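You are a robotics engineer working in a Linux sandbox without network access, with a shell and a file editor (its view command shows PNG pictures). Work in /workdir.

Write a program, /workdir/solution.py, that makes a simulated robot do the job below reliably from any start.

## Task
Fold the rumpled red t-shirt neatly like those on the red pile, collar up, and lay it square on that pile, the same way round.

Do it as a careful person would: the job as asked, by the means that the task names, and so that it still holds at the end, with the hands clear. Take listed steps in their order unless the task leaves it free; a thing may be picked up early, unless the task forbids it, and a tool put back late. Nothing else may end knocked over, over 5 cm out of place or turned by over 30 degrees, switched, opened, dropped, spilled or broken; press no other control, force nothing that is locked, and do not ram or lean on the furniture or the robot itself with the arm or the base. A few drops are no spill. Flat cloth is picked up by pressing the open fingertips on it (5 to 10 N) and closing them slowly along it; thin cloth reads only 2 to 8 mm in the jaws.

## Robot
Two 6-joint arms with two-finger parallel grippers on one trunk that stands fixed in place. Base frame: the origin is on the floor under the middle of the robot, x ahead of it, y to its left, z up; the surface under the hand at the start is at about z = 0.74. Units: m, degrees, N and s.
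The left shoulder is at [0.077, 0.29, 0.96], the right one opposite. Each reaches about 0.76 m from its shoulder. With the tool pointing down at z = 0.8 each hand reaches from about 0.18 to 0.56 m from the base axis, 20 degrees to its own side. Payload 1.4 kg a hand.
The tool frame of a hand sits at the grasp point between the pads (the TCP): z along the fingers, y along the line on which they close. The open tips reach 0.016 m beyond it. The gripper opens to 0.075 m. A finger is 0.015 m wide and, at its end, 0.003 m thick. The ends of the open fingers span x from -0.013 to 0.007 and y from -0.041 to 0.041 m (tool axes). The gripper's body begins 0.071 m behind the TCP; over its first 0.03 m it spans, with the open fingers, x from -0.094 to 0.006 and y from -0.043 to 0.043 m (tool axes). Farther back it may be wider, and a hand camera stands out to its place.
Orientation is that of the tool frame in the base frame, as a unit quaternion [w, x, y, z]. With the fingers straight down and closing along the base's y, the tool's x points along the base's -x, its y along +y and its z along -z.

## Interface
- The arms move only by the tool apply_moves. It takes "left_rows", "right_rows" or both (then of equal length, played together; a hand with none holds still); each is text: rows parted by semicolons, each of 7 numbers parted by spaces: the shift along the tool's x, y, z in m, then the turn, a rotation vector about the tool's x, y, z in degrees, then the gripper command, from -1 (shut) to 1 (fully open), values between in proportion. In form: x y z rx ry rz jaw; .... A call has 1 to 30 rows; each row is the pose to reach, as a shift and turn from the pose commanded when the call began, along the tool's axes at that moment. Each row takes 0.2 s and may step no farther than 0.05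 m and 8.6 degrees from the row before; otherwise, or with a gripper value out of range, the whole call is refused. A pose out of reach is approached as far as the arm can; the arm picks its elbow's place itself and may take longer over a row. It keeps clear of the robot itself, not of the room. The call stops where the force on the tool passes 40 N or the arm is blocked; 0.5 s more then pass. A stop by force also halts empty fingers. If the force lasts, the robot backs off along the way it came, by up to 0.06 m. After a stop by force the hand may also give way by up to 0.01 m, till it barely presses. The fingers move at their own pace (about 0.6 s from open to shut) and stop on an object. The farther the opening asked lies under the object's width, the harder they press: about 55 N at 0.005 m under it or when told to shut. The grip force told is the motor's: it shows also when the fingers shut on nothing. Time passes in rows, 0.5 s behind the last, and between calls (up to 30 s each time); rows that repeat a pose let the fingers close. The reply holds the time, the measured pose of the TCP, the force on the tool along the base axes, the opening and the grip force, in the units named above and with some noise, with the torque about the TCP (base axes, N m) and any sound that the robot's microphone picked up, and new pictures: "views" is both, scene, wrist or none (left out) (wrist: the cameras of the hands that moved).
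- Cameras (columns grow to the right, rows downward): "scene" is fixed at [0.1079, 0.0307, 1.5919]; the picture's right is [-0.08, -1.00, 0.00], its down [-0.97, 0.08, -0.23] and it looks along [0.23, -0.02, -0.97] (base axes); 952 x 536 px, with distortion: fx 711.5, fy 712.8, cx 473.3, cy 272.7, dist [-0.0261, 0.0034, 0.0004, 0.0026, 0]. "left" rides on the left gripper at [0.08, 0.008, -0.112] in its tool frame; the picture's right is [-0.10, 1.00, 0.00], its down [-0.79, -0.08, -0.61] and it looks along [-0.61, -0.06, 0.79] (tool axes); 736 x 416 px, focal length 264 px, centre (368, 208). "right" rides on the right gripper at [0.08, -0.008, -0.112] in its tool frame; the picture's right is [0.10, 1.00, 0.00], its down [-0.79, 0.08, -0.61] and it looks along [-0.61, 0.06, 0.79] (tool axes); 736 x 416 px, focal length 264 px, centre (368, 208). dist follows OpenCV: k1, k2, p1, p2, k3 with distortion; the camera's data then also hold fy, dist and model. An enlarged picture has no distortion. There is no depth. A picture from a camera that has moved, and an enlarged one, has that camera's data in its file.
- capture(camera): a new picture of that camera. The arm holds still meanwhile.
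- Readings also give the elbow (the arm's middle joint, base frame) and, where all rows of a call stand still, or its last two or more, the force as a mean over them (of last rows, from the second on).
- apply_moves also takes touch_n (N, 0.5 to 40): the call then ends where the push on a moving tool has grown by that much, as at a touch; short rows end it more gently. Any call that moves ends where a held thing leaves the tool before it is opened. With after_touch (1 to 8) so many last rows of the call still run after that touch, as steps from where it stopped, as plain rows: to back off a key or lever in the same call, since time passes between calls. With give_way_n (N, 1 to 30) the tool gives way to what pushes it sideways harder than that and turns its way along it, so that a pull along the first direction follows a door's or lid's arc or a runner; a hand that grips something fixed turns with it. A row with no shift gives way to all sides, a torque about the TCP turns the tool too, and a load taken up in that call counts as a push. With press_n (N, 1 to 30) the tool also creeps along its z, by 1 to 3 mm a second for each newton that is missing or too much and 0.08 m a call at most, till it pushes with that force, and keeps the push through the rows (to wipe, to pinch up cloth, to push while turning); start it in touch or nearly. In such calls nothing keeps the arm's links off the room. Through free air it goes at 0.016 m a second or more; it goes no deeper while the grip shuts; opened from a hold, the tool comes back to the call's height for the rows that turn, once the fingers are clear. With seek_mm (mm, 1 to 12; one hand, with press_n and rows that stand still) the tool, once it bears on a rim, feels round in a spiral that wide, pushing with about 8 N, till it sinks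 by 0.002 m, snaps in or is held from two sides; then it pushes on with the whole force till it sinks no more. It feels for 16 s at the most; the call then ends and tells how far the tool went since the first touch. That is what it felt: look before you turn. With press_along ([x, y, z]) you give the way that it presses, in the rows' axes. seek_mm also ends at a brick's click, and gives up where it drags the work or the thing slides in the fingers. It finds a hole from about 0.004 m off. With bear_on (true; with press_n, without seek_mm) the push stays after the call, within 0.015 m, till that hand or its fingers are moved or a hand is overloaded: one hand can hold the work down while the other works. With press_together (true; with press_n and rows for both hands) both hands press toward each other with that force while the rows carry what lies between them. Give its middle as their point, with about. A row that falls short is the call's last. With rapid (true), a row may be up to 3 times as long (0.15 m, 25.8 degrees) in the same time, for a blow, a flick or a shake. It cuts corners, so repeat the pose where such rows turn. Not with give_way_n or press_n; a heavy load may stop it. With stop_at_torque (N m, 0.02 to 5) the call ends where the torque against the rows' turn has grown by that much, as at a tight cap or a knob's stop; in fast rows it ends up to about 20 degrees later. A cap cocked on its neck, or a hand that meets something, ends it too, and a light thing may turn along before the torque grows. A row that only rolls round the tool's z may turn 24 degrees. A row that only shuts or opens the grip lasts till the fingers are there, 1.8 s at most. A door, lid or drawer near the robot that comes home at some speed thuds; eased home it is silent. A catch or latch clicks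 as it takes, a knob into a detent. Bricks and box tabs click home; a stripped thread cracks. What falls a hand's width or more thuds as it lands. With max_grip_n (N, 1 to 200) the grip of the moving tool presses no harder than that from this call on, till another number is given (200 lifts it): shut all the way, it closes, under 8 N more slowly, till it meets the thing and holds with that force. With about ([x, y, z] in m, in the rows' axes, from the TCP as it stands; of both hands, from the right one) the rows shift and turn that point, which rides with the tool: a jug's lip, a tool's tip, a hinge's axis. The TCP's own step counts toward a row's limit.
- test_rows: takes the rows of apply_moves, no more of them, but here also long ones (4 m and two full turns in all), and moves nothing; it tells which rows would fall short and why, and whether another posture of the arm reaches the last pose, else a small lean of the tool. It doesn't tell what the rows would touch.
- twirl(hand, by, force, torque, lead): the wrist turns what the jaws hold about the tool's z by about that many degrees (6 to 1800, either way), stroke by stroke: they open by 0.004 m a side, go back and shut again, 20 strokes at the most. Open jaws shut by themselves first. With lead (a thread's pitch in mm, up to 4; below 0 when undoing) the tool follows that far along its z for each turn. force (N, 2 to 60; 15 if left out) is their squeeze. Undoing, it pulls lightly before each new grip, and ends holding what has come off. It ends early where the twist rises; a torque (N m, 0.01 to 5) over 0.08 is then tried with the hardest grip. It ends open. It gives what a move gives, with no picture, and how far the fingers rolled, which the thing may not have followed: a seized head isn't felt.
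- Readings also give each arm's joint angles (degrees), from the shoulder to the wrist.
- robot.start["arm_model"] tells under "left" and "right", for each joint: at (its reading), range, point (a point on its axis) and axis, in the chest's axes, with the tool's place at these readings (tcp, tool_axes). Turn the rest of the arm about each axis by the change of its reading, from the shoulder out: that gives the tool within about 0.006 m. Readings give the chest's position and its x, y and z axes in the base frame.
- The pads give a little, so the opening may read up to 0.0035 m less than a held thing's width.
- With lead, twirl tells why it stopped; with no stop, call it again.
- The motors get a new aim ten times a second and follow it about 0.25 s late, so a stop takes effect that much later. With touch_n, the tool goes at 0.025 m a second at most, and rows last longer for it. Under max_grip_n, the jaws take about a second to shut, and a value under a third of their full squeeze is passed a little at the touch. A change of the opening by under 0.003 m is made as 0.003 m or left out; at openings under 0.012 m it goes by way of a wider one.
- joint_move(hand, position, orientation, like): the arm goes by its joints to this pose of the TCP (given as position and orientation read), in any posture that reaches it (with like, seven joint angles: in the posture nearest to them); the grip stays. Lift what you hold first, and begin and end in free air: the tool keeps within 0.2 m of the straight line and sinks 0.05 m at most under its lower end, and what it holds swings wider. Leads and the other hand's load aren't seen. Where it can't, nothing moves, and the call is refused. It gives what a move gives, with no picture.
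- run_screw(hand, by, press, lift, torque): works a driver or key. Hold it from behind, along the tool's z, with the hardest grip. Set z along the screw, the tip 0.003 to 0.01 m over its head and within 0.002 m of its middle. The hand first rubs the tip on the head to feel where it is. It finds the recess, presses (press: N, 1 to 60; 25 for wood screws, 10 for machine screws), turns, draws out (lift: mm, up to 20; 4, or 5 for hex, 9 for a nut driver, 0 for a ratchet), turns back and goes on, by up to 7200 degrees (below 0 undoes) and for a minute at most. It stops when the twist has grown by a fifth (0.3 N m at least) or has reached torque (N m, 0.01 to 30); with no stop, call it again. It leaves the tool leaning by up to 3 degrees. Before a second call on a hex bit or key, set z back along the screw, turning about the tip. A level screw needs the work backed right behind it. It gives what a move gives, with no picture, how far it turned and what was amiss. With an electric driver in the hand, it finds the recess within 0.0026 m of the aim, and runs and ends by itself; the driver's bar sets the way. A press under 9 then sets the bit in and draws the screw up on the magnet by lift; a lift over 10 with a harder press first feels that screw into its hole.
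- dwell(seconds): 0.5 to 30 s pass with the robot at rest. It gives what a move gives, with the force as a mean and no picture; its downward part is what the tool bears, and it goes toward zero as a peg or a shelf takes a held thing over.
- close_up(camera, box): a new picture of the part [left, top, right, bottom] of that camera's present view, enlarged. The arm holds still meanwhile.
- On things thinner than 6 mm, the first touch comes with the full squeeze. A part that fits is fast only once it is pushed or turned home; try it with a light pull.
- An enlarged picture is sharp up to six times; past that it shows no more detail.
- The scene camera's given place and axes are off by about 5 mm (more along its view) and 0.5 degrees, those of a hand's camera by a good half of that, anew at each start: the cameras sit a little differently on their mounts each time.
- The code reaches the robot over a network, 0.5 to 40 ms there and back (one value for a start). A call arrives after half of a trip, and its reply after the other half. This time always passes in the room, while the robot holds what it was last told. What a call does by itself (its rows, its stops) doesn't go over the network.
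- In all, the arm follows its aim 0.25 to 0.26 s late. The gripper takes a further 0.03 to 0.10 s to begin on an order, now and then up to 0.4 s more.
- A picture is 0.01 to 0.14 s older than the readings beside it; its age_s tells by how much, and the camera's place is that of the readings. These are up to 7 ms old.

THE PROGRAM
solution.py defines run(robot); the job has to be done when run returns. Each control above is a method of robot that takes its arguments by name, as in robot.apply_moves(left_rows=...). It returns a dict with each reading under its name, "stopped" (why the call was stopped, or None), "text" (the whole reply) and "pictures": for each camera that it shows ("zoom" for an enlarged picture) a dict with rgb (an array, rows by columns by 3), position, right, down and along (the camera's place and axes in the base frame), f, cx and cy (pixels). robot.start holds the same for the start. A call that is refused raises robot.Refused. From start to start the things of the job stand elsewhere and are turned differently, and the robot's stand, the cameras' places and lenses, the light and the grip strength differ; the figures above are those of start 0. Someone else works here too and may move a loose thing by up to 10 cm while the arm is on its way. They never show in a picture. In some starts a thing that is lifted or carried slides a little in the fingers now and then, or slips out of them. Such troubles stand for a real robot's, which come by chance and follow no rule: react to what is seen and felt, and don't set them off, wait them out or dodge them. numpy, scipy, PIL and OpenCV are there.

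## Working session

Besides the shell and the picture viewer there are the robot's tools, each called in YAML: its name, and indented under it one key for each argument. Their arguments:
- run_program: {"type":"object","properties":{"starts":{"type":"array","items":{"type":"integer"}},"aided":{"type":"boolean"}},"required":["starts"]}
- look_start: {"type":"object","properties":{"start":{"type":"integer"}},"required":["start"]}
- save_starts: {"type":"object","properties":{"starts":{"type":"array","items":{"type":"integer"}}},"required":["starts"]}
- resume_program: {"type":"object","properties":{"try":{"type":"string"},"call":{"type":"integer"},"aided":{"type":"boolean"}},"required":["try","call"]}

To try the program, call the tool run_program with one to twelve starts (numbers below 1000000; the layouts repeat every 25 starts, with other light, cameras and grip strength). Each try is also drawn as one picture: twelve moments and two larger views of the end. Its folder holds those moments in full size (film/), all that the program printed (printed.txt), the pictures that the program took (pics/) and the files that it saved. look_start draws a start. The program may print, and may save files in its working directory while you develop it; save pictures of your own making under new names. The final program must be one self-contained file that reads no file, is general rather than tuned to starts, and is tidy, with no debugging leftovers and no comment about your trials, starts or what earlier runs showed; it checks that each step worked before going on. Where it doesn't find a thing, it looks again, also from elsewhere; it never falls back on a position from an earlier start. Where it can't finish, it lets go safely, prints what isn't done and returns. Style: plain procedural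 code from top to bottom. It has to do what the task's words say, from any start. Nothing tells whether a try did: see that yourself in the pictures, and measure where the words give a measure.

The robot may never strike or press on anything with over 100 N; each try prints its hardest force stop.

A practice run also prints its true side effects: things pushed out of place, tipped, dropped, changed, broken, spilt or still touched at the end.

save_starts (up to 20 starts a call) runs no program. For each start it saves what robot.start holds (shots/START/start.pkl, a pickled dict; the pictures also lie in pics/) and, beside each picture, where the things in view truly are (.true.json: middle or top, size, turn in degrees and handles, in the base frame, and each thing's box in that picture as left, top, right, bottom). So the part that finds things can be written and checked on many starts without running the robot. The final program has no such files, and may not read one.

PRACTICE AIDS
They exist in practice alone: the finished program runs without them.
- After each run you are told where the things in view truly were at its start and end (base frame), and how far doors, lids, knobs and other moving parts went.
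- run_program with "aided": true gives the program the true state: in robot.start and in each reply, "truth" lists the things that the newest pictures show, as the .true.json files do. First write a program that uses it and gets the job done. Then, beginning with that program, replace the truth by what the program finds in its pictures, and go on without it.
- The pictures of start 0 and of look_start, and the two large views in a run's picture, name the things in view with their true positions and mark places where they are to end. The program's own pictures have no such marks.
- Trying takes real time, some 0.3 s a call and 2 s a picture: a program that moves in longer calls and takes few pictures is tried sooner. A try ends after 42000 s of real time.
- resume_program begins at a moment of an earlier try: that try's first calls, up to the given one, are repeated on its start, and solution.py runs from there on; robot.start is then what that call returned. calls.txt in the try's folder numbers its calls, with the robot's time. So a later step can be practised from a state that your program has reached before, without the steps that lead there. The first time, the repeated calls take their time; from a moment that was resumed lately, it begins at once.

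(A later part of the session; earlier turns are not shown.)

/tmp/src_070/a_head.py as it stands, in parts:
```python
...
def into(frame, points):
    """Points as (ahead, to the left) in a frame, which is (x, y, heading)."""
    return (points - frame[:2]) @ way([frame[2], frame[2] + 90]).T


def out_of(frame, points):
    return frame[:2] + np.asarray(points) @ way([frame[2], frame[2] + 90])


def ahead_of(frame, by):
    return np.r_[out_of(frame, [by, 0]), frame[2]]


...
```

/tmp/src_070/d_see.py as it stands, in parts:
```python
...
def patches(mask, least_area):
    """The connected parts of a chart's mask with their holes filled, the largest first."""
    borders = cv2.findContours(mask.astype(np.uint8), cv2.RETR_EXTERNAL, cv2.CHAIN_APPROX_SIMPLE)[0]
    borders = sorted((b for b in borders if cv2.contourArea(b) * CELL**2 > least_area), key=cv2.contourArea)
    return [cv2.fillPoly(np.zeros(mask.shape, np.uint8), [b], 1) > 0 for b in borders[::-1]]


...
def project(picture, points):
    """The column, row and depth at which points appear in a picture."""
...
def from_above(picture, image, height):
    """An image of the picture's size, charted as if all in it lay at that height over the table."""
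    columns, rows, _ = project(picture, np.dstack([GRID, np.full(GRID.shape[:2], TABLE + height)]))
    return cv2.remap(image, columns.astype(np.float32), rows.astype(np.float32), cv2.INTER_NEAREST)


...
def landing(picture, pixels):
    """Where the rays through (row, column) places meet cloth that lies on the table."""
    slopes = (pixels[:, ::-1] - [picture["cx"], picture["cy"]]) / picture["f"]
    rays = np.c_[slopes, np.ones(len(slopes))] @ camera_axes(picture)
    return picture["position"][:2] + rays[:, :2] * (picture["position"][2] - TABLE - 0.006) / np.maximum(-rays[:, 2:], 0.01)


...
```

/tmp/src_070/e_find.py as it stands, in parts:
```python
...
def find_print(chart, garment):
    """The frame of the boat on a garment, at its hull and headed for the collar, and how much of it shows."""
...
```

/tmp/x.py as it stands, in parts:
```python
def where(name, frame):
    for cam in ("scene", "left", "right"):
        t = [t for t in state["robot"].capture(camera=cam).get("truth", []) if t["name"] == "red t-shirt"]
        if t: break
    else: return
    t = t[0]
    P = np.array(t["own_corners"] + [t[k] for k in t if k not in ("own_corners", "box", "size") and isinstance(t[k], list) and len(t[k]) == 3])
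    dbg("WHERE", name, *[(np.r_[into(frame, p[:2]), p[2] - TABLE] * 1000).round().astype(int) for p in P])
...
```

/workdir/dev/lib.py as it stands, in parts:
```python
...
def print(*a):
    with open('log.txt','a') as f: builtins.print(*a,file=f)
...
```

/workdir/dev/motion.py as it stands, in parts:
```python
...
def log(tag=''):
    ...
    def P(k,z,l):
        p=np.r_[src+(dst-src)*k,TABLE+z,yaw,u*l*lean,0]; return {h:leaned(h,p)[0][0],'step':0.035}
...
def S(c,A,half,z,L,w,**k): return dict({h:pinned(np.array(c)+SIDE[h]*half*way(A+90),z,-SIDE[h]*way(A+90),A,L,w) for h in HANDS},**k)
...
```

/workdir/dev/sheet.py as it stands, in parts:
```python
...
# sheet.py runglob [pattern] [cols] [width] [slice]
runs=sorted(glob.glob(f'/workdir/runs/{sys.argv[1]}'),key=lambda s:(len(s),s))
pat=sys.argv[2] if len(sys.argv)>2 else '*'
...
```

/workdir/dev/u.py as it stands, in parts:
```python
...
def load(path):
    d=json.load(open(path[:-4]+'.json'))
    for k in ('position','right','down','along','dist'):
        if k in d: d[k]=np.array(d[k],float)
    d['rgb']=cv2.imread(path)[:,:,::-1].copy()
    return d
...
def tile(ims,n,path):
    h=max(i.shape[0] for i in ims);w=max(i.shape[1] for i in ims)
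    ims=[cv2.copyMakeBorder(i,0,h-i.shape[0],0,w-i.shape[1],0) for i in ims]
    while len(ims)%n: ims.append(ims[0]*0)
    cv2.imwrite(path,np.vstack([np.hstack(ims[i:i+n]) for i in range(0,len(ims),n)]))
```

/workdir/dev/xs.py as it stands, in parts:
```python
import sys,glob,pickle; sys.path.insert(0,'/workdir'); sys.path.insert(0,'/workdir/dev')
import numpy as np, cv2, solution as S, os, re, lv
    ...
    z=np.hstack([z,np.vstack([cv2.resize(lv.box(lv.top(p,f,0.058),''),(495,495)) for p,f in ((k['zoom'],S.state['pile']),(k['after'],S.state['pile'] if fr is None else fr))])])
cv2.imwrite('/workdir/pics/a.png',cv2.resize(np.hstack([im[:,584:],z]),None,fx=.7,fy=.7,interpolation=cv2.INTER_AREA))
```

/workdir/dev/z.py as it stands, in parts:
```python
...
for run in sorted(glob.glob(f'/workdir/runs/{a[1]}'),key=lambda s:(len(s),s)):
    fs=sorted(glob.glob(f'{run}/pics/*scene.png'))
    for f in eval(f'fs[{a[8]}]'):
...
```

View /workdir/runs/070_start235228/film.png

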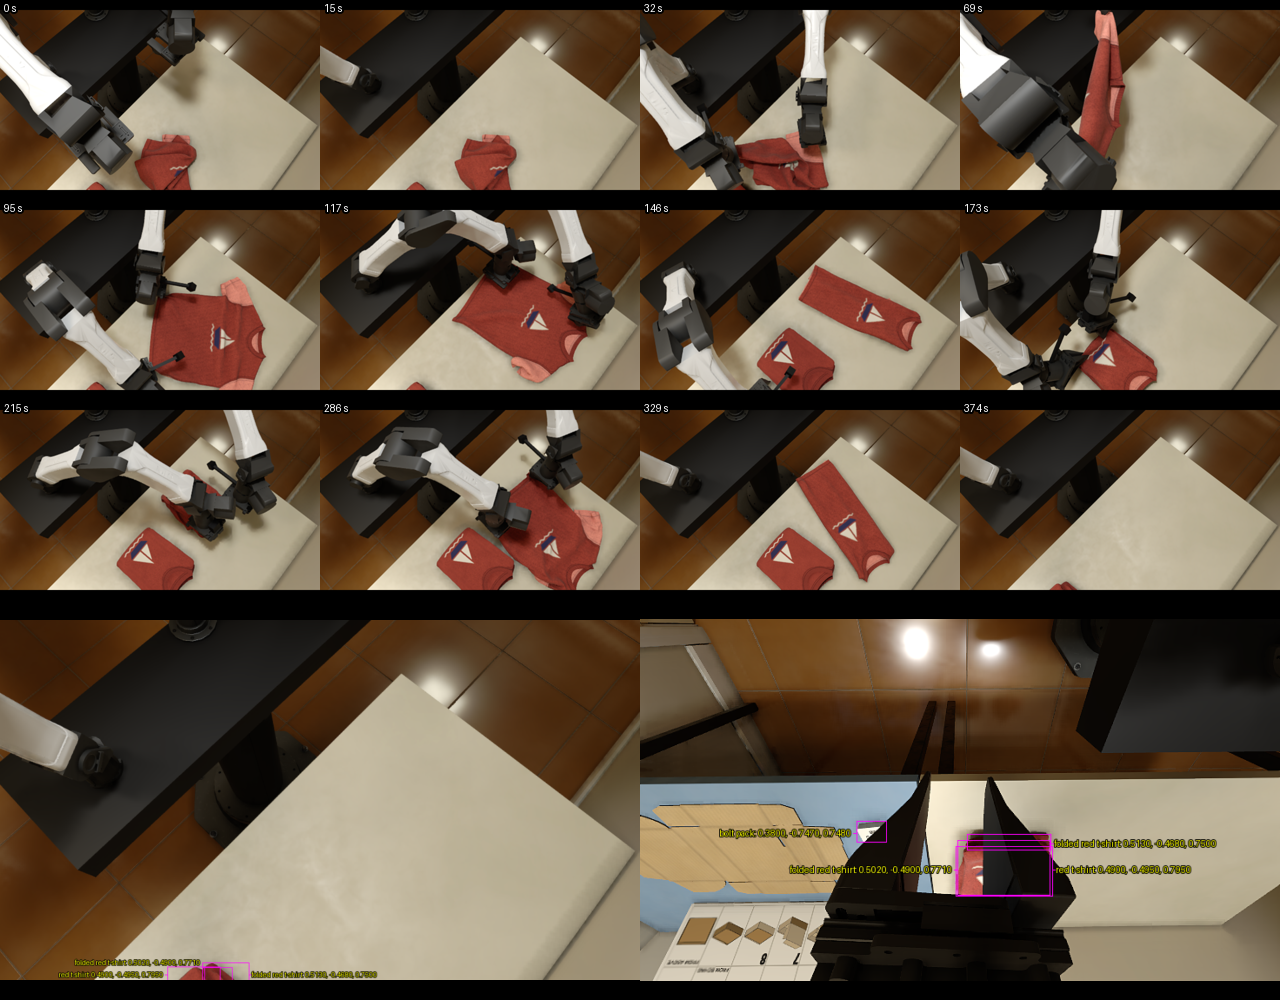

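```bash
cd /workdir; cat dev/u.py | head -40; cat runs/070_start235228/printed.txt | head; tail -25 runs/070_start235228/calls.txt | cut -c1-150; python3 -c "
import json;print(json.load(open('runs/070_start235228/pics/271_scene.json')))"
```

```text
import numpy as np, cv2, json, pickle, glob, os
def load(path):
    d=json.load(open(path[:-4]+'.json'))
    for k in ('position','right','down','along','dist'):
        if k in d: d[k]=np.array(d[k],float)
    d['rgb']=cv2.imread(path)[:,:,::-1].copy()
    return d
def start(s): return pickle.load(open(f'/workdir/shots/{s}/start.pkl','rb'))
def proj(c,P):
    P=np.asarray(P,float)-c['position']
    z=np.maximum(P@c['along'],1e-3);x=P@c['right']/z;y=P@c['down']/z
    if 'dist' in c:
        k1,k2,p1,p2,k3=c['dist'];r=x*x+y*y;g=1+k1*r+k2*r*r+k3*r**3
        x,y=x*g+2*p1*x*y+p2*(r+2*x*x),y*g+p1*(r+2*y*y)+2*p2*x*y
    return np.stack([c['f']*x+c['cx'],c.get('fy',c['f'])*y+c['cy']],-1)
def top(c,z=0.74,x=(0,0.95),y=(-0.7,0.7),res=0.002,grid=True):
    X,Y=np.meshgrid(np.arange(x[1],x[0],-res),np.arange(y[1],y[0],-res),indexing='ij')
    uv=proj(c,np.stack([X,Y,X*0+z],-1)).astype(np.float32)
    im=cv2.remap(c['rgb'][:,:,::-1].copy(),uv[...,0],uv[...,1],cv2.INTER_LINEAR)
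    if grid:
        for gx in np.arange(np.ceil(x[0]*10),x[1]*10+.01)/10:
            r=int(round((x[1]-gx)/res)); cv2.putText(im,f'{gx:.1f}',(0,r+4),0,0.4,(255,255,0))
            for gy in np.arange(np.ceil(y[0]*10),y[1]*10+.01)/10:
                q=int(round((y[1]-gy)/res)); cv2.drawMarker(im,(q,r),(255,255,0),0,5)
                cv2.putText(im,f'{gy:.1f}',(q-12,10),0,0.4,(255,255,0))
    return im
def tile(ims,n,path):
    h=max(i.shape[0] for i in ims);w=max(i.shape[1] for i in ims)
    ims=[cv2.copyMakeBorder(i,0,h-i.shape[0],0,w-i.shape[1],0) for i in ims]
    while len(ims)%n: ims.append(ims[0]*0)
    cv2.imwrite(path,np.vstack([np.hstack(ims[i:i+n]) for i in range(0,len(ims),n)]))
The shirt lies on the pile, off by 79% of what is allowed.
The shirt lies on the pile, off by 66% of what is allowed.
Done: the shirt lies folded on the pile.
216 333.9 s apply_moves
217 333.9 s capture
218 336.7 s apply_moves
219 336.7 s capture
220 339.7 s apply_moves
221 339.8 s capture
222 339.8 s capture
223 341.7 s apply_moves
224 343.1 s apply_moves
225 343.8 s apply_moves
226 344.6 s apply_moves
227 345.3 s apply_moves
228 346.1 s apply_moves
229 347.8 s apply_moves
230 348.6 s apply_moves
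231 352.4 s apply_moves
232 355.6 s apply_moves
233 355.6 s capture
234 360.2 s apply_moves
235 363.6 s apply_moves
236 363.6 s capture
237 366.1 s apply_moves
238 371.1 s apply_moves
239 374.0 s apply_moves
240 374.1 s capture
{'position': [0.522, -0.294, 1.5812], 'right': [0.725, 0.6888, 0.0], 'down': [0.6531, -0.6874, -0.3176], 'along': [-0.2188, 0.2303, -0.9482], 'f': 711.5, 'cx': 473.3, 'cy': 272.7, 'fy': 712.8, 'dist': [-0.0261, 0.0034, 0.0004, 0.0026, 0], 'model': 'radial', 'age_s': 0.028}
```

```bash
cd /workdir; cat > dev/fin.py <<'E'
"""fin.py glob: bare pile / end by the wrist camera / end by the scene camera in the true pile's frame (truth in /tmp/ends.py)"""
import sys,glob,os; sys.path.insert(0,'/workdir'); sys.path.insert(0,'/workdir/dev'); sys.path.insert(0,'/tmp')
import numpy as np, cv2, solution as S, u
from ends import E
def top(p,fr,z,n=300):
    g=np.stack(np.meshgrid((n/2-np.arange(n))*.001,(n/2-np.arange(n))*.001,indexing='ij'),-1)
    c,r,_=S.project(p,np.dstack([S.out_of(fr,g),np.full((n,n),S.TABLE+z)]))
    return cv2.remap(p['rgb'],c.astype(np.float32),r.astype(np.float32),cv2.INTER_CUBIC)[...,::-1].copy()
T=[]
for d in sorted(glob.glob(f'/workdir/runs/{sys.argv[1]}'),key=lambda s:int(s.split('start')[1])%25):
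    n=int(d.split('start')[1]); P,mid,neck=map(np.array,E[n][:3]); P=P+[0,0,90]
    R=[u.load(f) for f in sorted(glob.glob(d+'/pics/*right.png'))[-12:]]; after=R[-1]
    before=[r for r in R[:-1] if np.linalg.norm(r['position']-after['position'])<0.015][-1]
    sc=u.load(sorted(glob.glob(d+'/pics/*scene.png'))[-1])
    im=before['rgb'].astype(int); m=(im[...,2]>im[...,1]+12)&(im[...,2]>im[...,0]+8)
    g=np.argwhere(m); w=S.landing(dict(before,position=before['position']-[0,0,.036]),g.astype(float)); w=w[np.linalg.norm(w-P[:2],axis=1)<0.27]; w=w[w[:,1]>P[1]-0.09]
    F=S.ahead_of(np.r_[np.median(w,0),E[n][3] if len(E[n])>3 else (46 if P[2]>30 else 1)],0.08)
    print(n,n%25,'middle',(S.into(P,mid)*1000).round(),'neck',(S.into(P,neck)*1000).round())
    for p,z,fr in ((before,.042,F),(after,.055,F),(sc,.055,P)):
        im=top(p,fr,z); cv2.rectangle(im,(150-94,150-114),(150+94,150+114),(0,255,0),1); cv2.rectangle(im,(150-119,150-139),(150+119,150+139),(255,255,0),1)
        cv2.putText(im,f'{n} L{n%25}',(2,10),0,0.45,(255,0,0),1); T.append(im)
u.tile(T,6,'/workdir/pics/a.png')
E
cat > /tmp/ends.py <<'E'
E={235228:((.502,-.49,-94),(.49,-.495),(.613,-.513)),616357:((.424,-.444,-86),(.404,-.447),(.526,-.44)),246084:((.658,.026,-44),(.64,.009),(.727,.1)),
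254461:((.428,-.346,-88),(.419,-.337),(.535,-.354)),137637:((.433,-.197,-89),(.414,-.196),(.537,-.19)),145867:((.422,-.405,-92),(.411,-.399),(.526,-.414)),
465293:((.427,-.387,-89),(.4,-.393),(.531,-.4)),928194:((.658,.026,-44),(.642,.017),(.73,.116)),82095:((.425,-.404,-94),(.419,-.406),(.528,-.424)),
868021:((.383,-.247,-89),(.364,-.248),(.488,-.247)),973323:((.421,-.448,-92),(.416,-.44),(.528,-.47)),214149:((.417,-.395,-89),(.402,-.397),(.53,-.415))}
E
python3 dev/fin.py '070_*'
```

```text
235228 3 middle [-12.  -6.] neck [112. -15.]
616357 7 middle [-20.  -2.] neck [102.  -3.]
246084 9 middle [-25.   1.] neck [101.   2.]
254461 11 middle [-9.  9.] neck [107. -12.]
137637 12 middle [-19.   1.] neck [104.   5.]
145867 17 middle [-11.   6.] neck [104.  -5.]
465293 18 middle [-27.  -6.] neck [104. -15.]
928194 19 middle [-18.   5.] neck [115.  11.]
82095 20 middle [-6. -2.] neck [104. -13.]
868021 21 middle [-19.  -1.] neck [105.  -2.]
973323 23 middle [-5.  8.] neck [108. -18.]
214149 24 middle [-15.  -2.] neck [113. -22.]
numpy/_core/fromnumeric.py:3860: RuntimeWarning: Mean of empty slice.
  return _methods._mean(a, axis=axis, dtype=dtype,
numpy/_core/_methods.py:136: RuntimeWarning: invalid value encountered in divide
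  ret = um.true_divide(
```

View /workdir/pics/a.png

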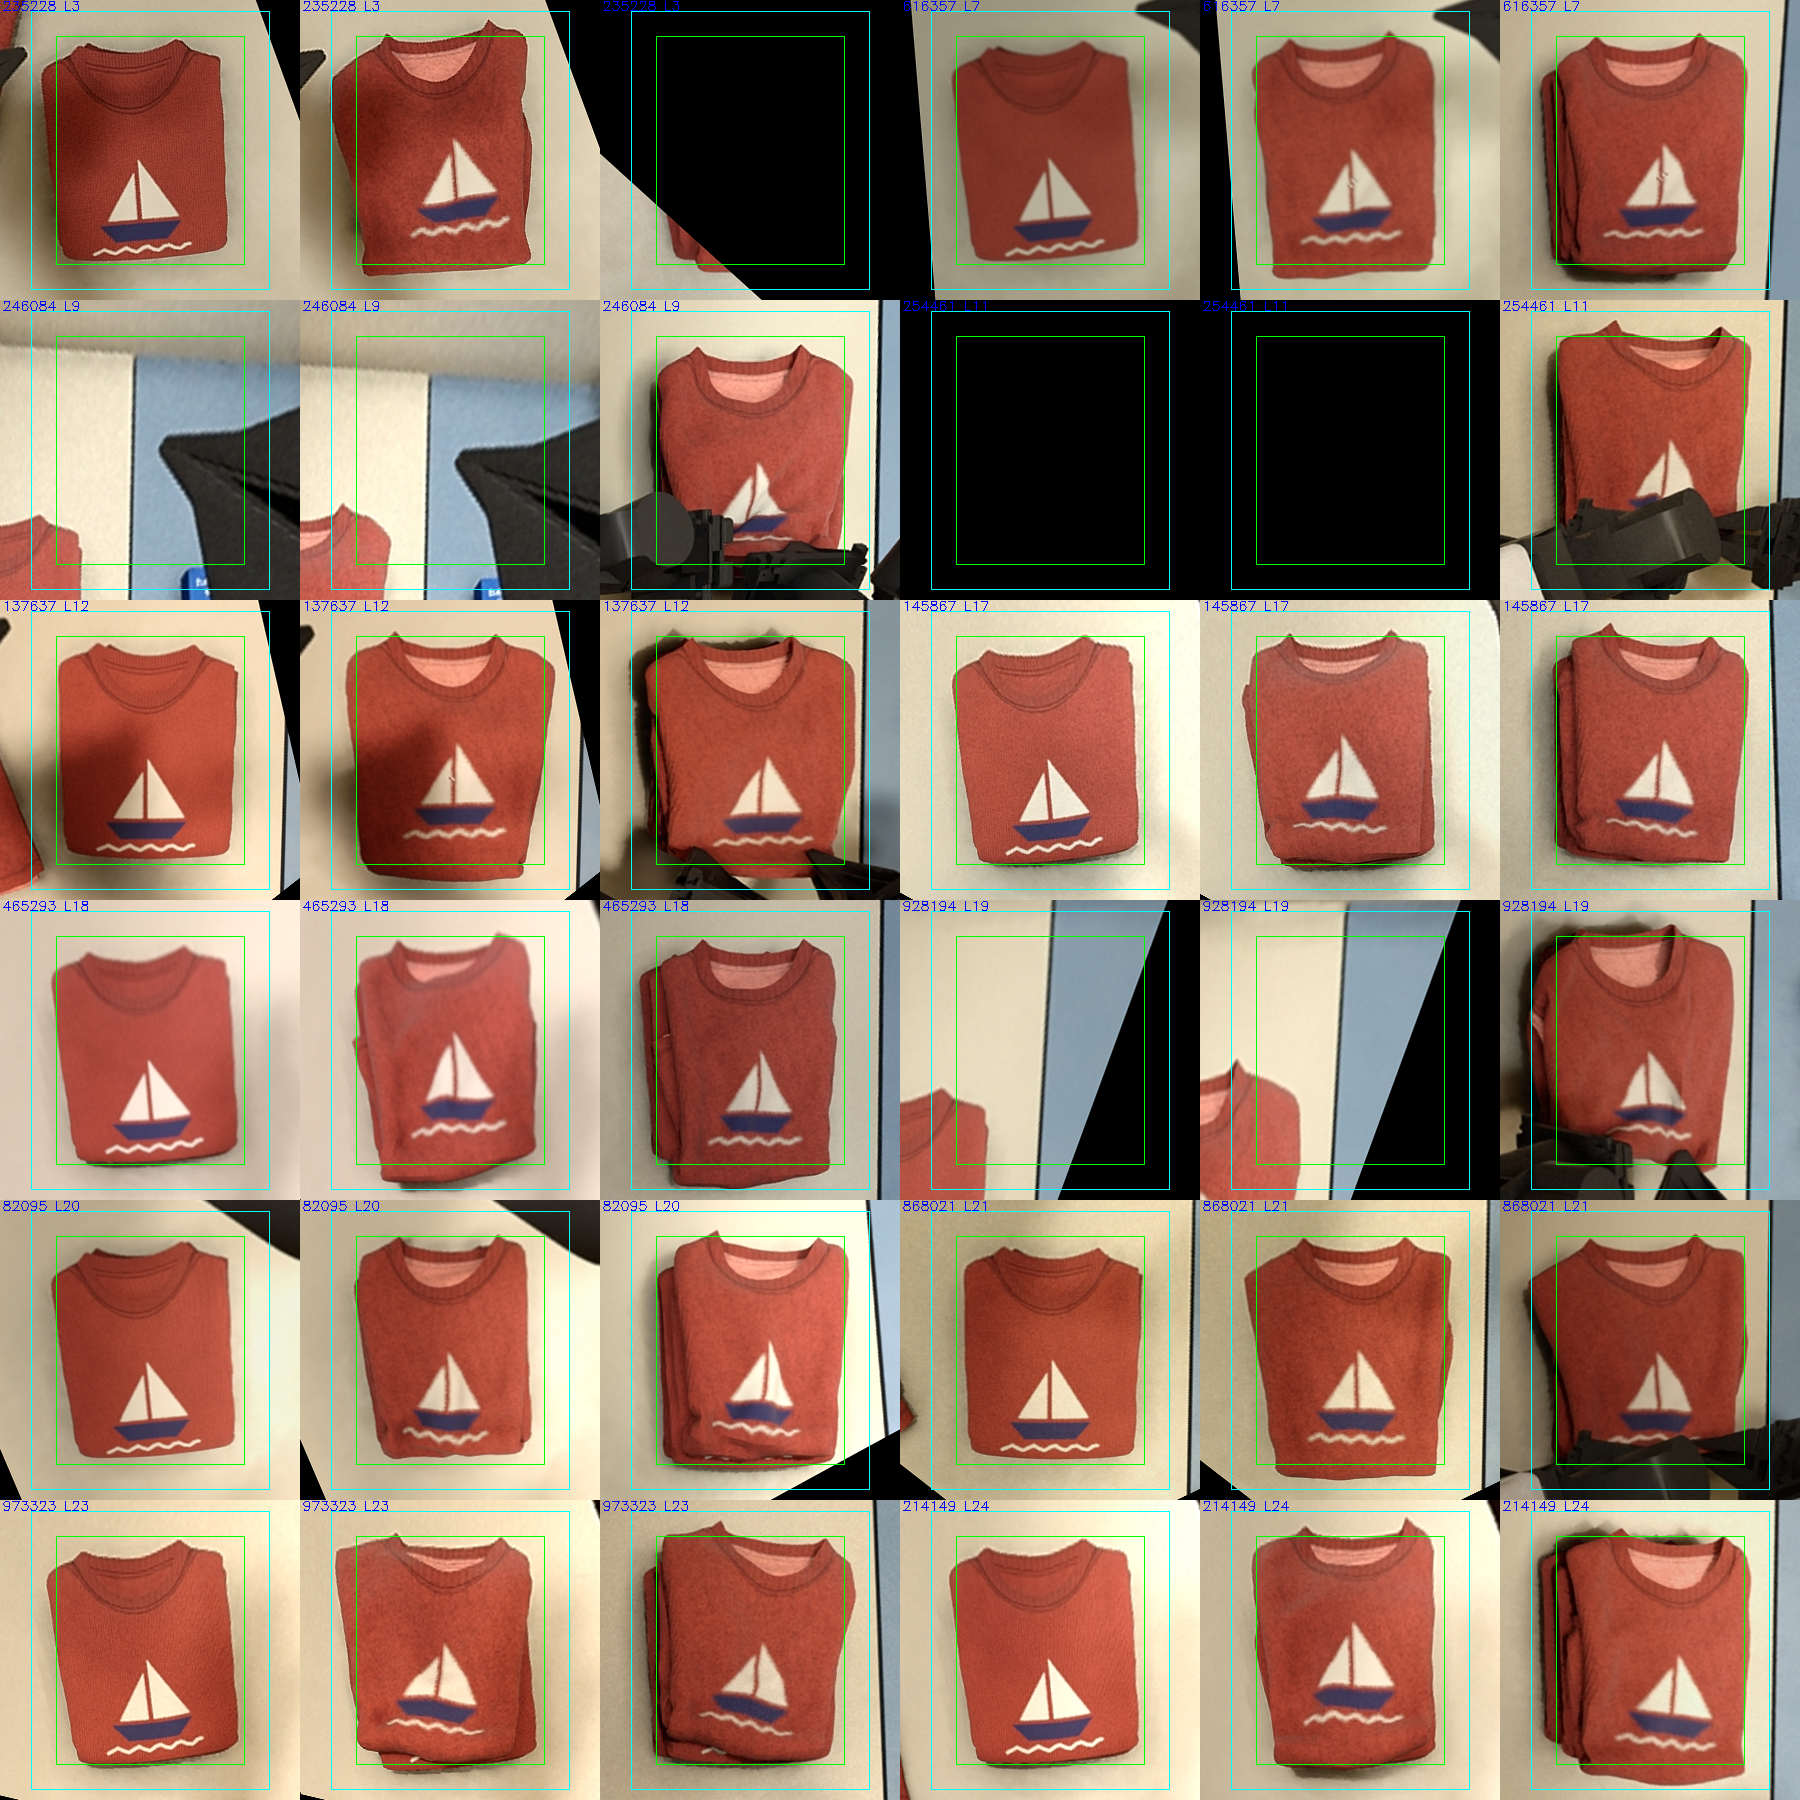

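```bash
cd /workdir; python3 - <<'E'
s=open('dev/fin.py').read()
s=s.replace("""    sc=u.load(sorted(glob.glob(d+'/pics/*scene.png'))[-1])
""","""    sc=u.load(sorted(glob.glob(d+'/pics/*scene.png'))[-1]); end=cv2.imread(sorted(glob.glob(d+'/film/*.png'))[-1])[...,::-1]
    sc['rgb']=cv2.resize(end,sc['rgb'].shape[1::-1],interpolation=cv2.INTER_CUBIC)
""")
a=s.index("    im=before['rgb'].astype(int)"); b=s.index("    print(n,n%25")
s=s[:a]+"""    rg,gg,bl=np.moveaxis(np.log(cv2.GaussianBlur(before['rgb'].astype(np.float32),(0,0),1)+4),-1,0)
    kinds=np.where(bl-gg>0.03,S.BLUE,np.where(rg-gg-0.55*(gg-bl)>0.3,S.RED,S.OTHER)).astype(np.uint8); ch=S.from_above(before,kinds,.042)
    F=next(S.ahead_of(b,.08) for b,k in (S.find_print(ch,p) for p in S.patches(ch==S.RED,0.012)) if k>0.6 and b[1]<0.1+(P[2]<30)*-0.2)
"""+s[b:]
open('dev/fin.py','w').write(s)
E
python3 -c "
import cv2;print(cv2.imread('runs/070_start235228/film/11_374s.png').shape)"; python3 dev/fin.py '070_*' >/dev/null
```

```text
(400, 640, 3)
```

View /workdir/pics/a.png

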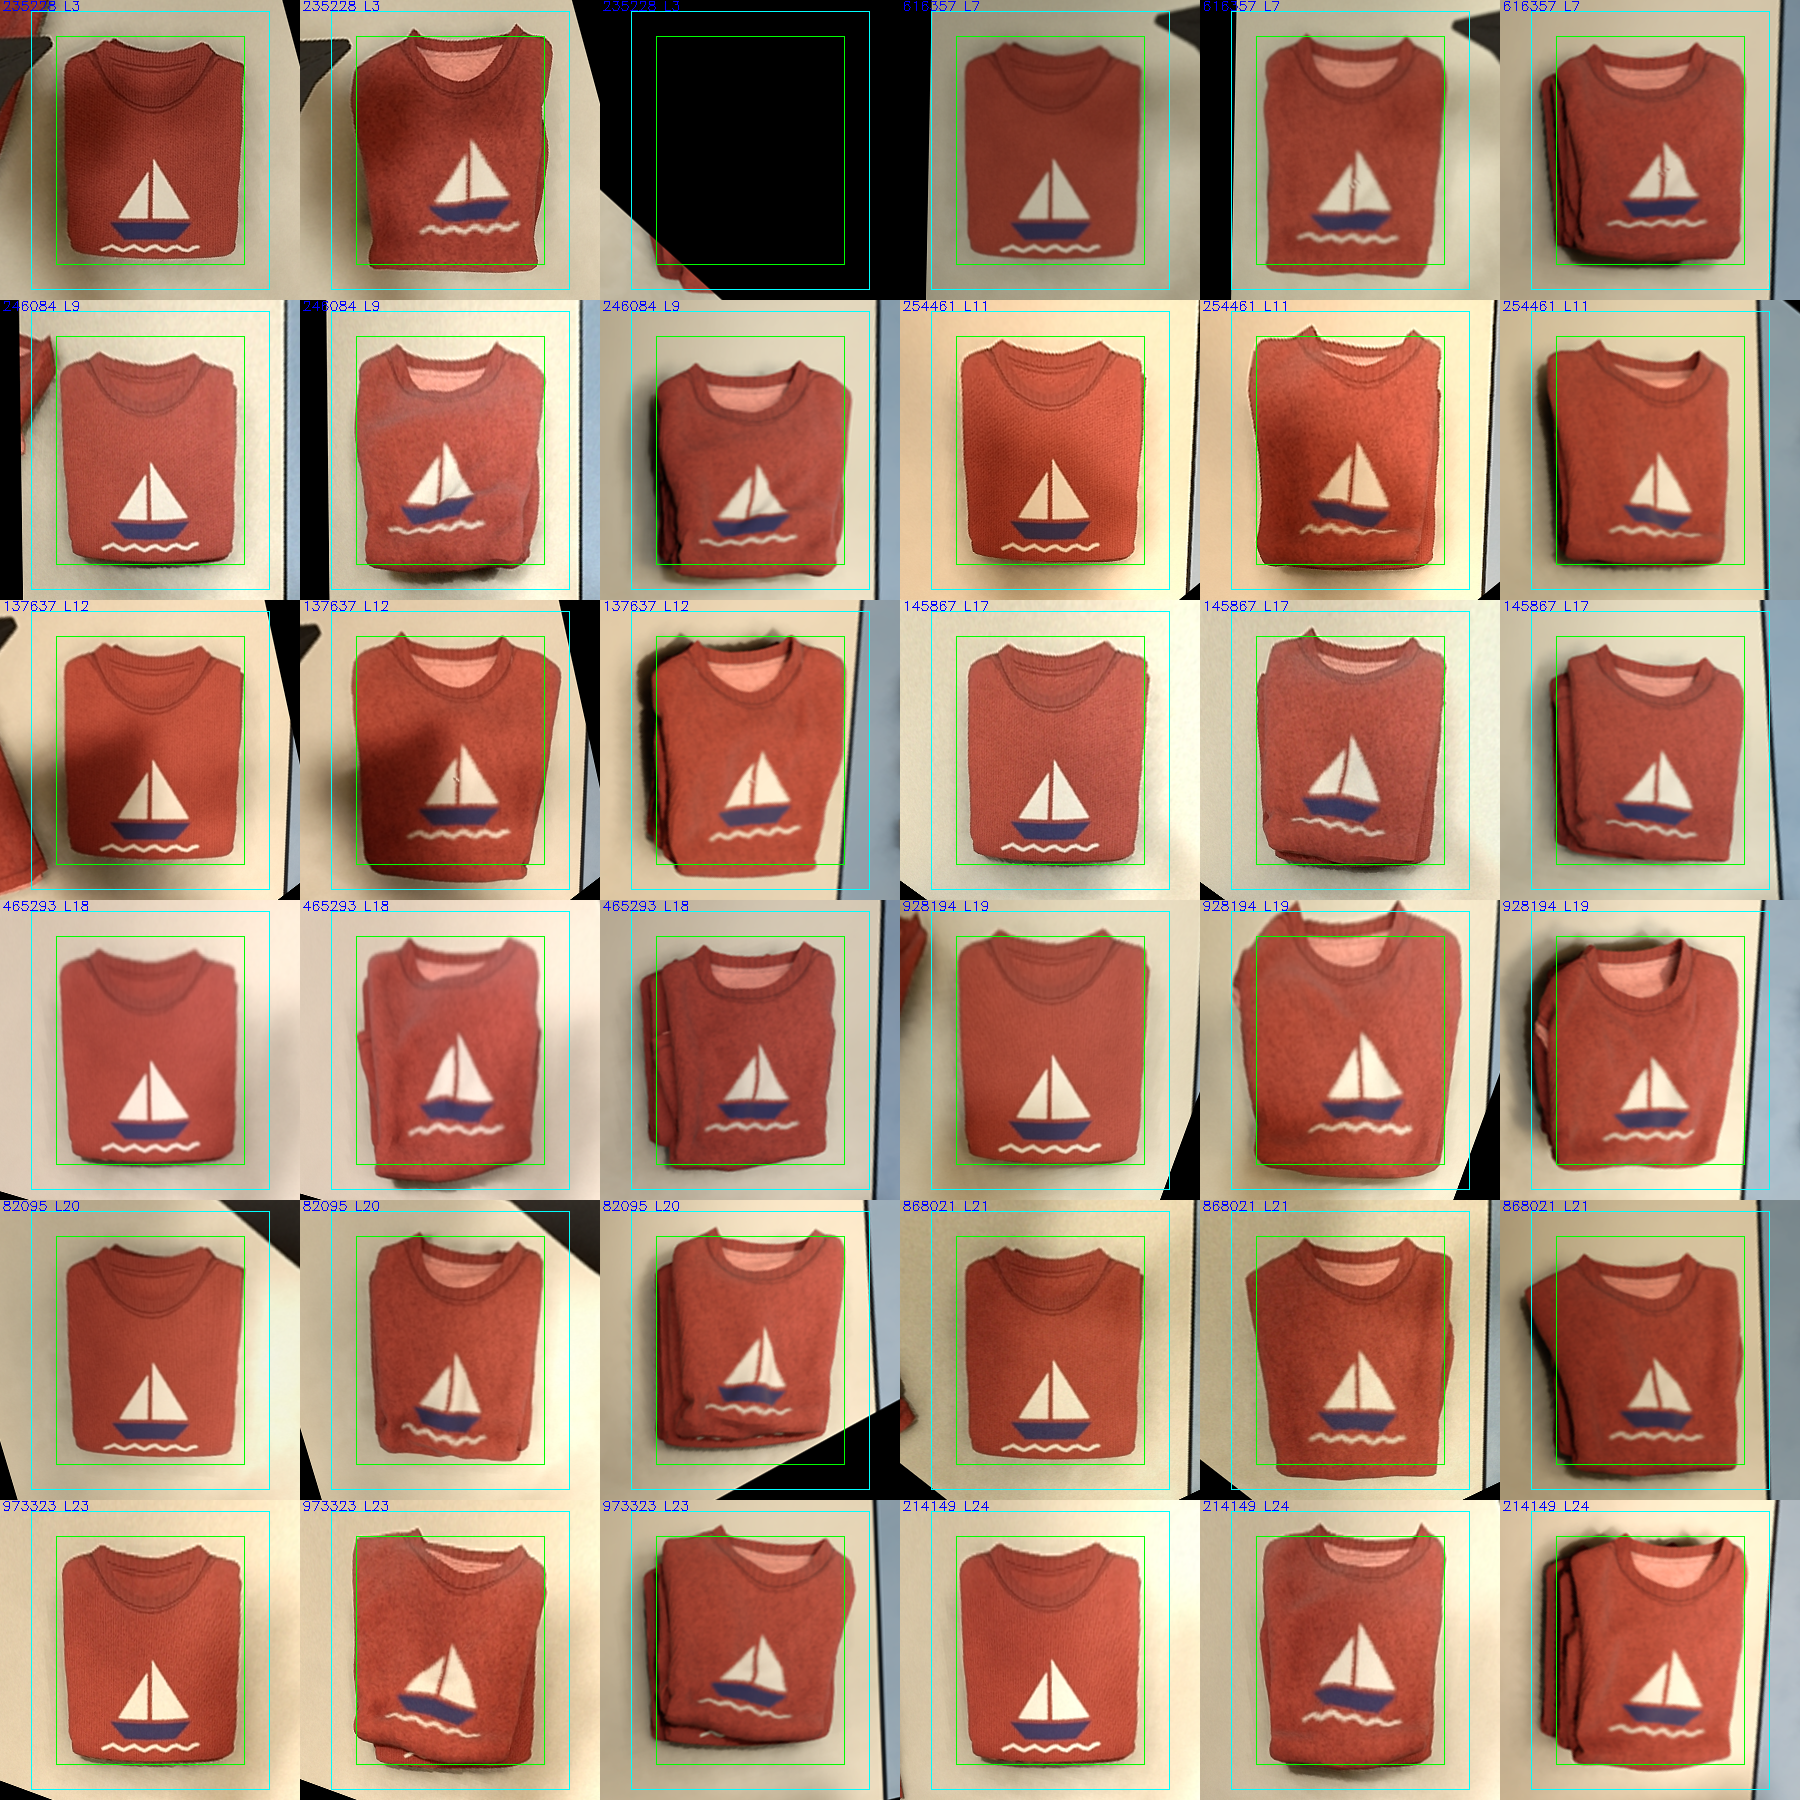

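```bash
cd /workdir; sed -i "s|\[-1\])\[...,::-1\]\$|[-1])[20:380,:,::-1]|" dev/fin.py; grep -n "20:380" dev/fin.py | cut -c1-60; cat > dev/fin2.py <<'E'
"""fin2.py glob: the film's last frame from above in the true pile's frame, large"""
import sys,glob; sys.path.insert(0,'/workdir'); sys.path.insert(0,'/workdir/dev'); sys.path.insert(0,'/tmp')
import numpy as np, cv2, solution as S, u
from ends import E
T=[]; N=450; r=0.3/N
for d in sorted(glob.glob(f'/workdir/runs/{sys.argv[1]}'),key=lambda s:int(s.split('start')[1])%25):
    n=int(d.split('start')[1]); P,mid,neck=map(np.array,E[n][:3]); P=P+[0,0,90]
    sc=u.load(sorted(glob.glob(d+'/pics/*scene.png'))[-1]); end=cv2.imread(sorted(glob.glob(d+'/film/*.png'))[-1])[20:380]
    g=np.stack(np.meshgrid((N/2-np.arange(N))*r,(N/2-np.arange(N))*r,indexing='ij'),-1)
    c,w,_=S.project(sc,np.dstack([S.out_of(P,g),np.full((N,N),S.TABLE+.052)]))
    im=cv2.remap(end,((c+.5)*640/952-.5).astype(np.float32),((w+.5)*360/536-.5).astype(np.float32),cv2.INTER_CUBIC)
    px=lambda a,b:(int(N/2-b/r),int(N/2-a/r))
    for m,col in ((0,(0,255,0)),(.025,(255,255,0)),(-.025,(255,255,0))): cv2.rectangle(im,px(.1145+m,.0945+m),px(-.1145-m,-.0945-m),col,1)
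    cv2.circle(im,px(*S.into(P,neck)),4,(255,0,0),-1); cv2.putText(im,f'{n} L{n%25}',(2,14),0,0.55,(255,0,0),1); T.append(im)
u.tile(T,4,'/workdir/pics/a.png')
E
python3 dev/fin2.py '070_*'
```

```text
14:    sc=u.load(sorted(glob.glob(d+'/pics/*scene.png'))[-1]
```

View /workdir/pics/a.png

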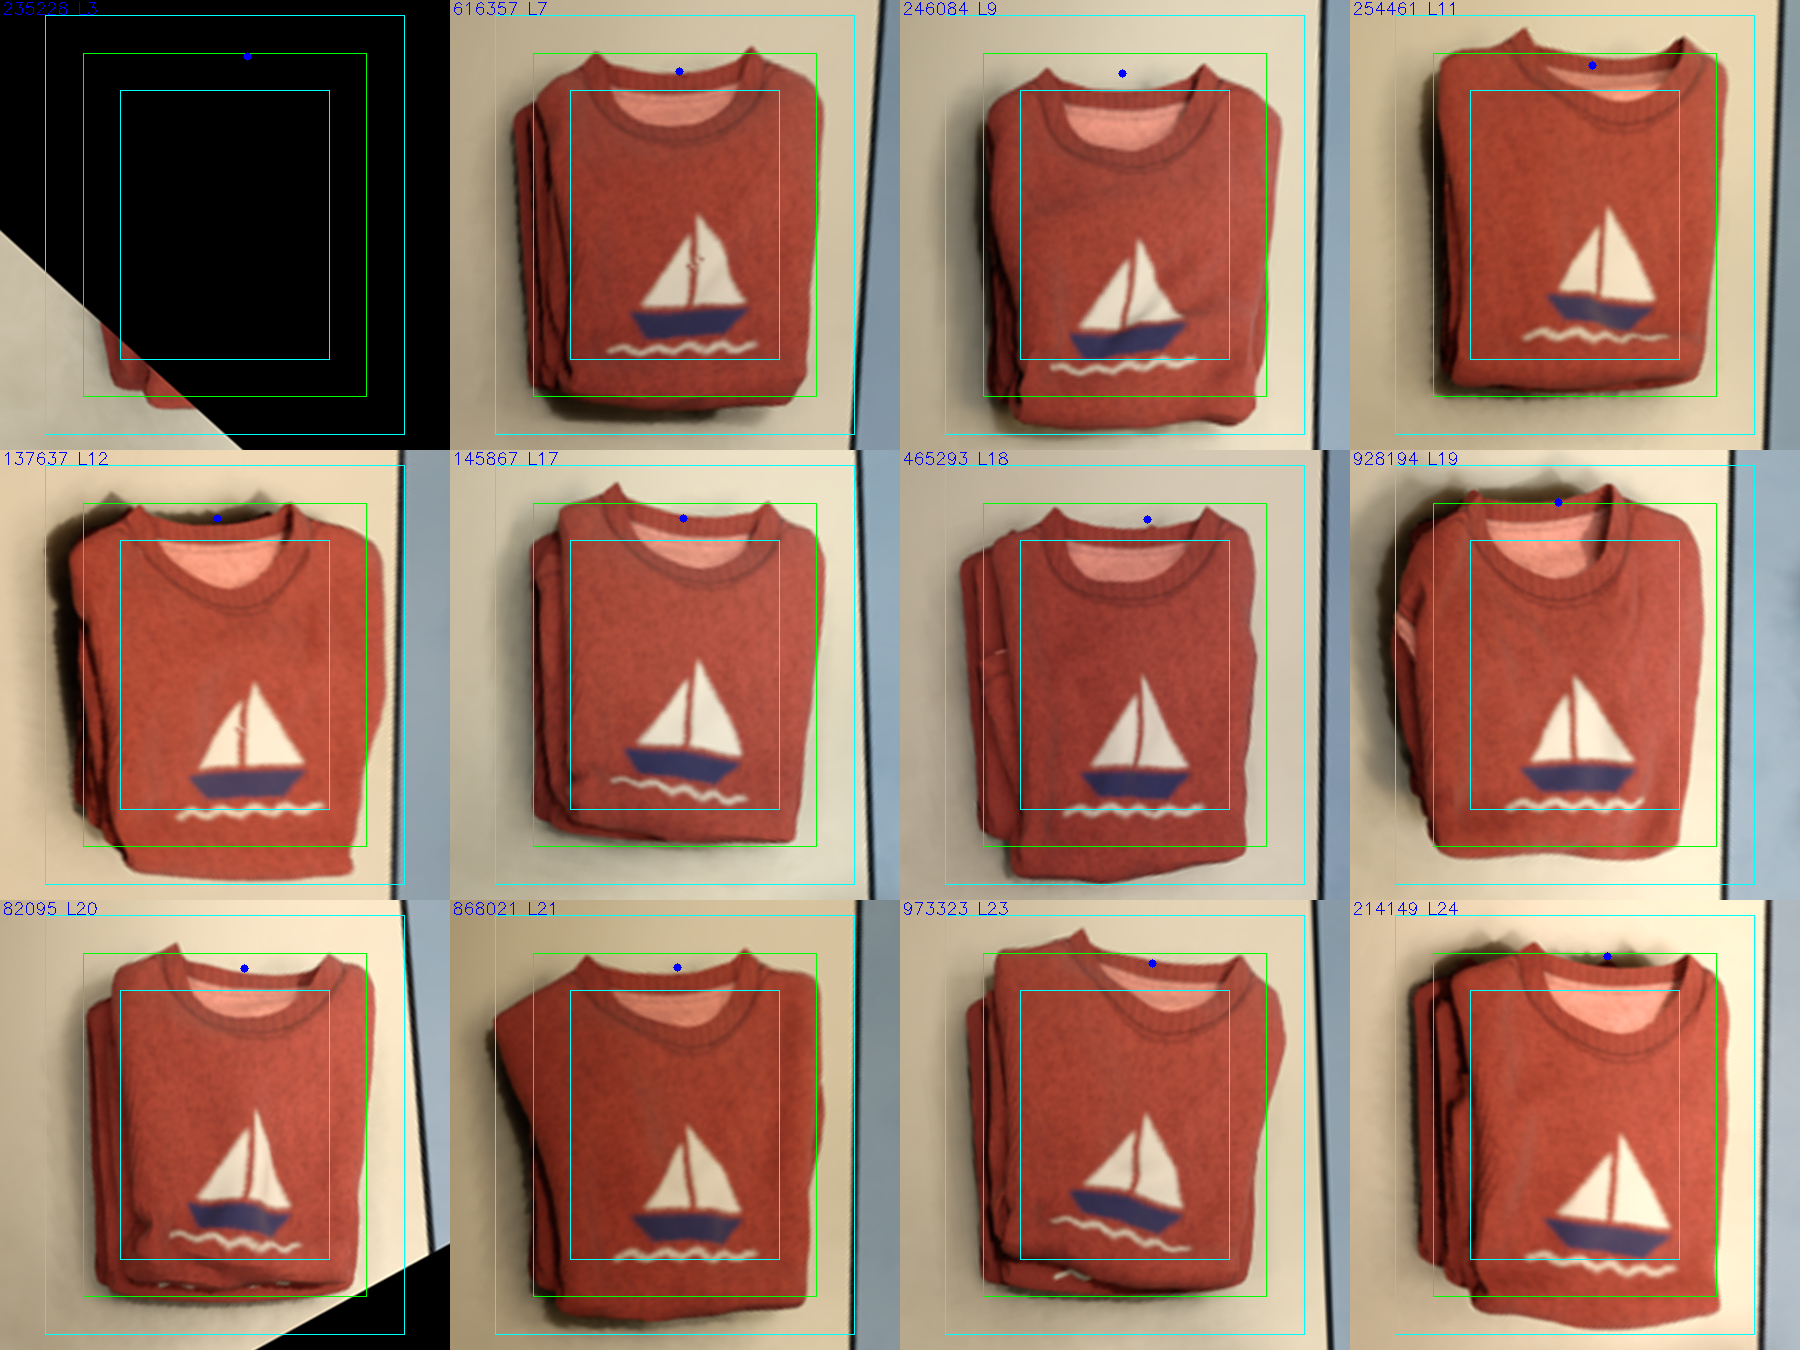

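```bash
cd /workdir; cat > dev/seq.py <<'E'
"""seq.py run: all scene pictures of a run from above"""
import sys; sys.path.insert(0,'/workdir/dev')
from u import *
run=glob.glob(f'/workdir/runs/{sys.argv[1]}')[0]; W=int(sys.argv[3]); y=eval(sys.argv[4]); x=eval(sys.argv[5])
ims=[]
for f in sorted(glob.glob(f'{run}/pics/*scene.png'),key=lambda f:int(os.path.basename(f).split('_')[0]))[2:]:
    im=top(load(f),x=x,y=y,res=(y[1]-y[0])/W,grid=False); cv2.putText(im,os.path.basename(f)[:3],(2,14),0,0.5,(0,255,0),1); ims.append(im)
print(len(ims)); tile(ims,int(sys.argv[2]),'/workdir/pics/a.png')
E
python3 dev/seq.py '070_start928194' 8 230 '(-0.15,0.65)' '(0.12,0.85)'
```

```text
45
```

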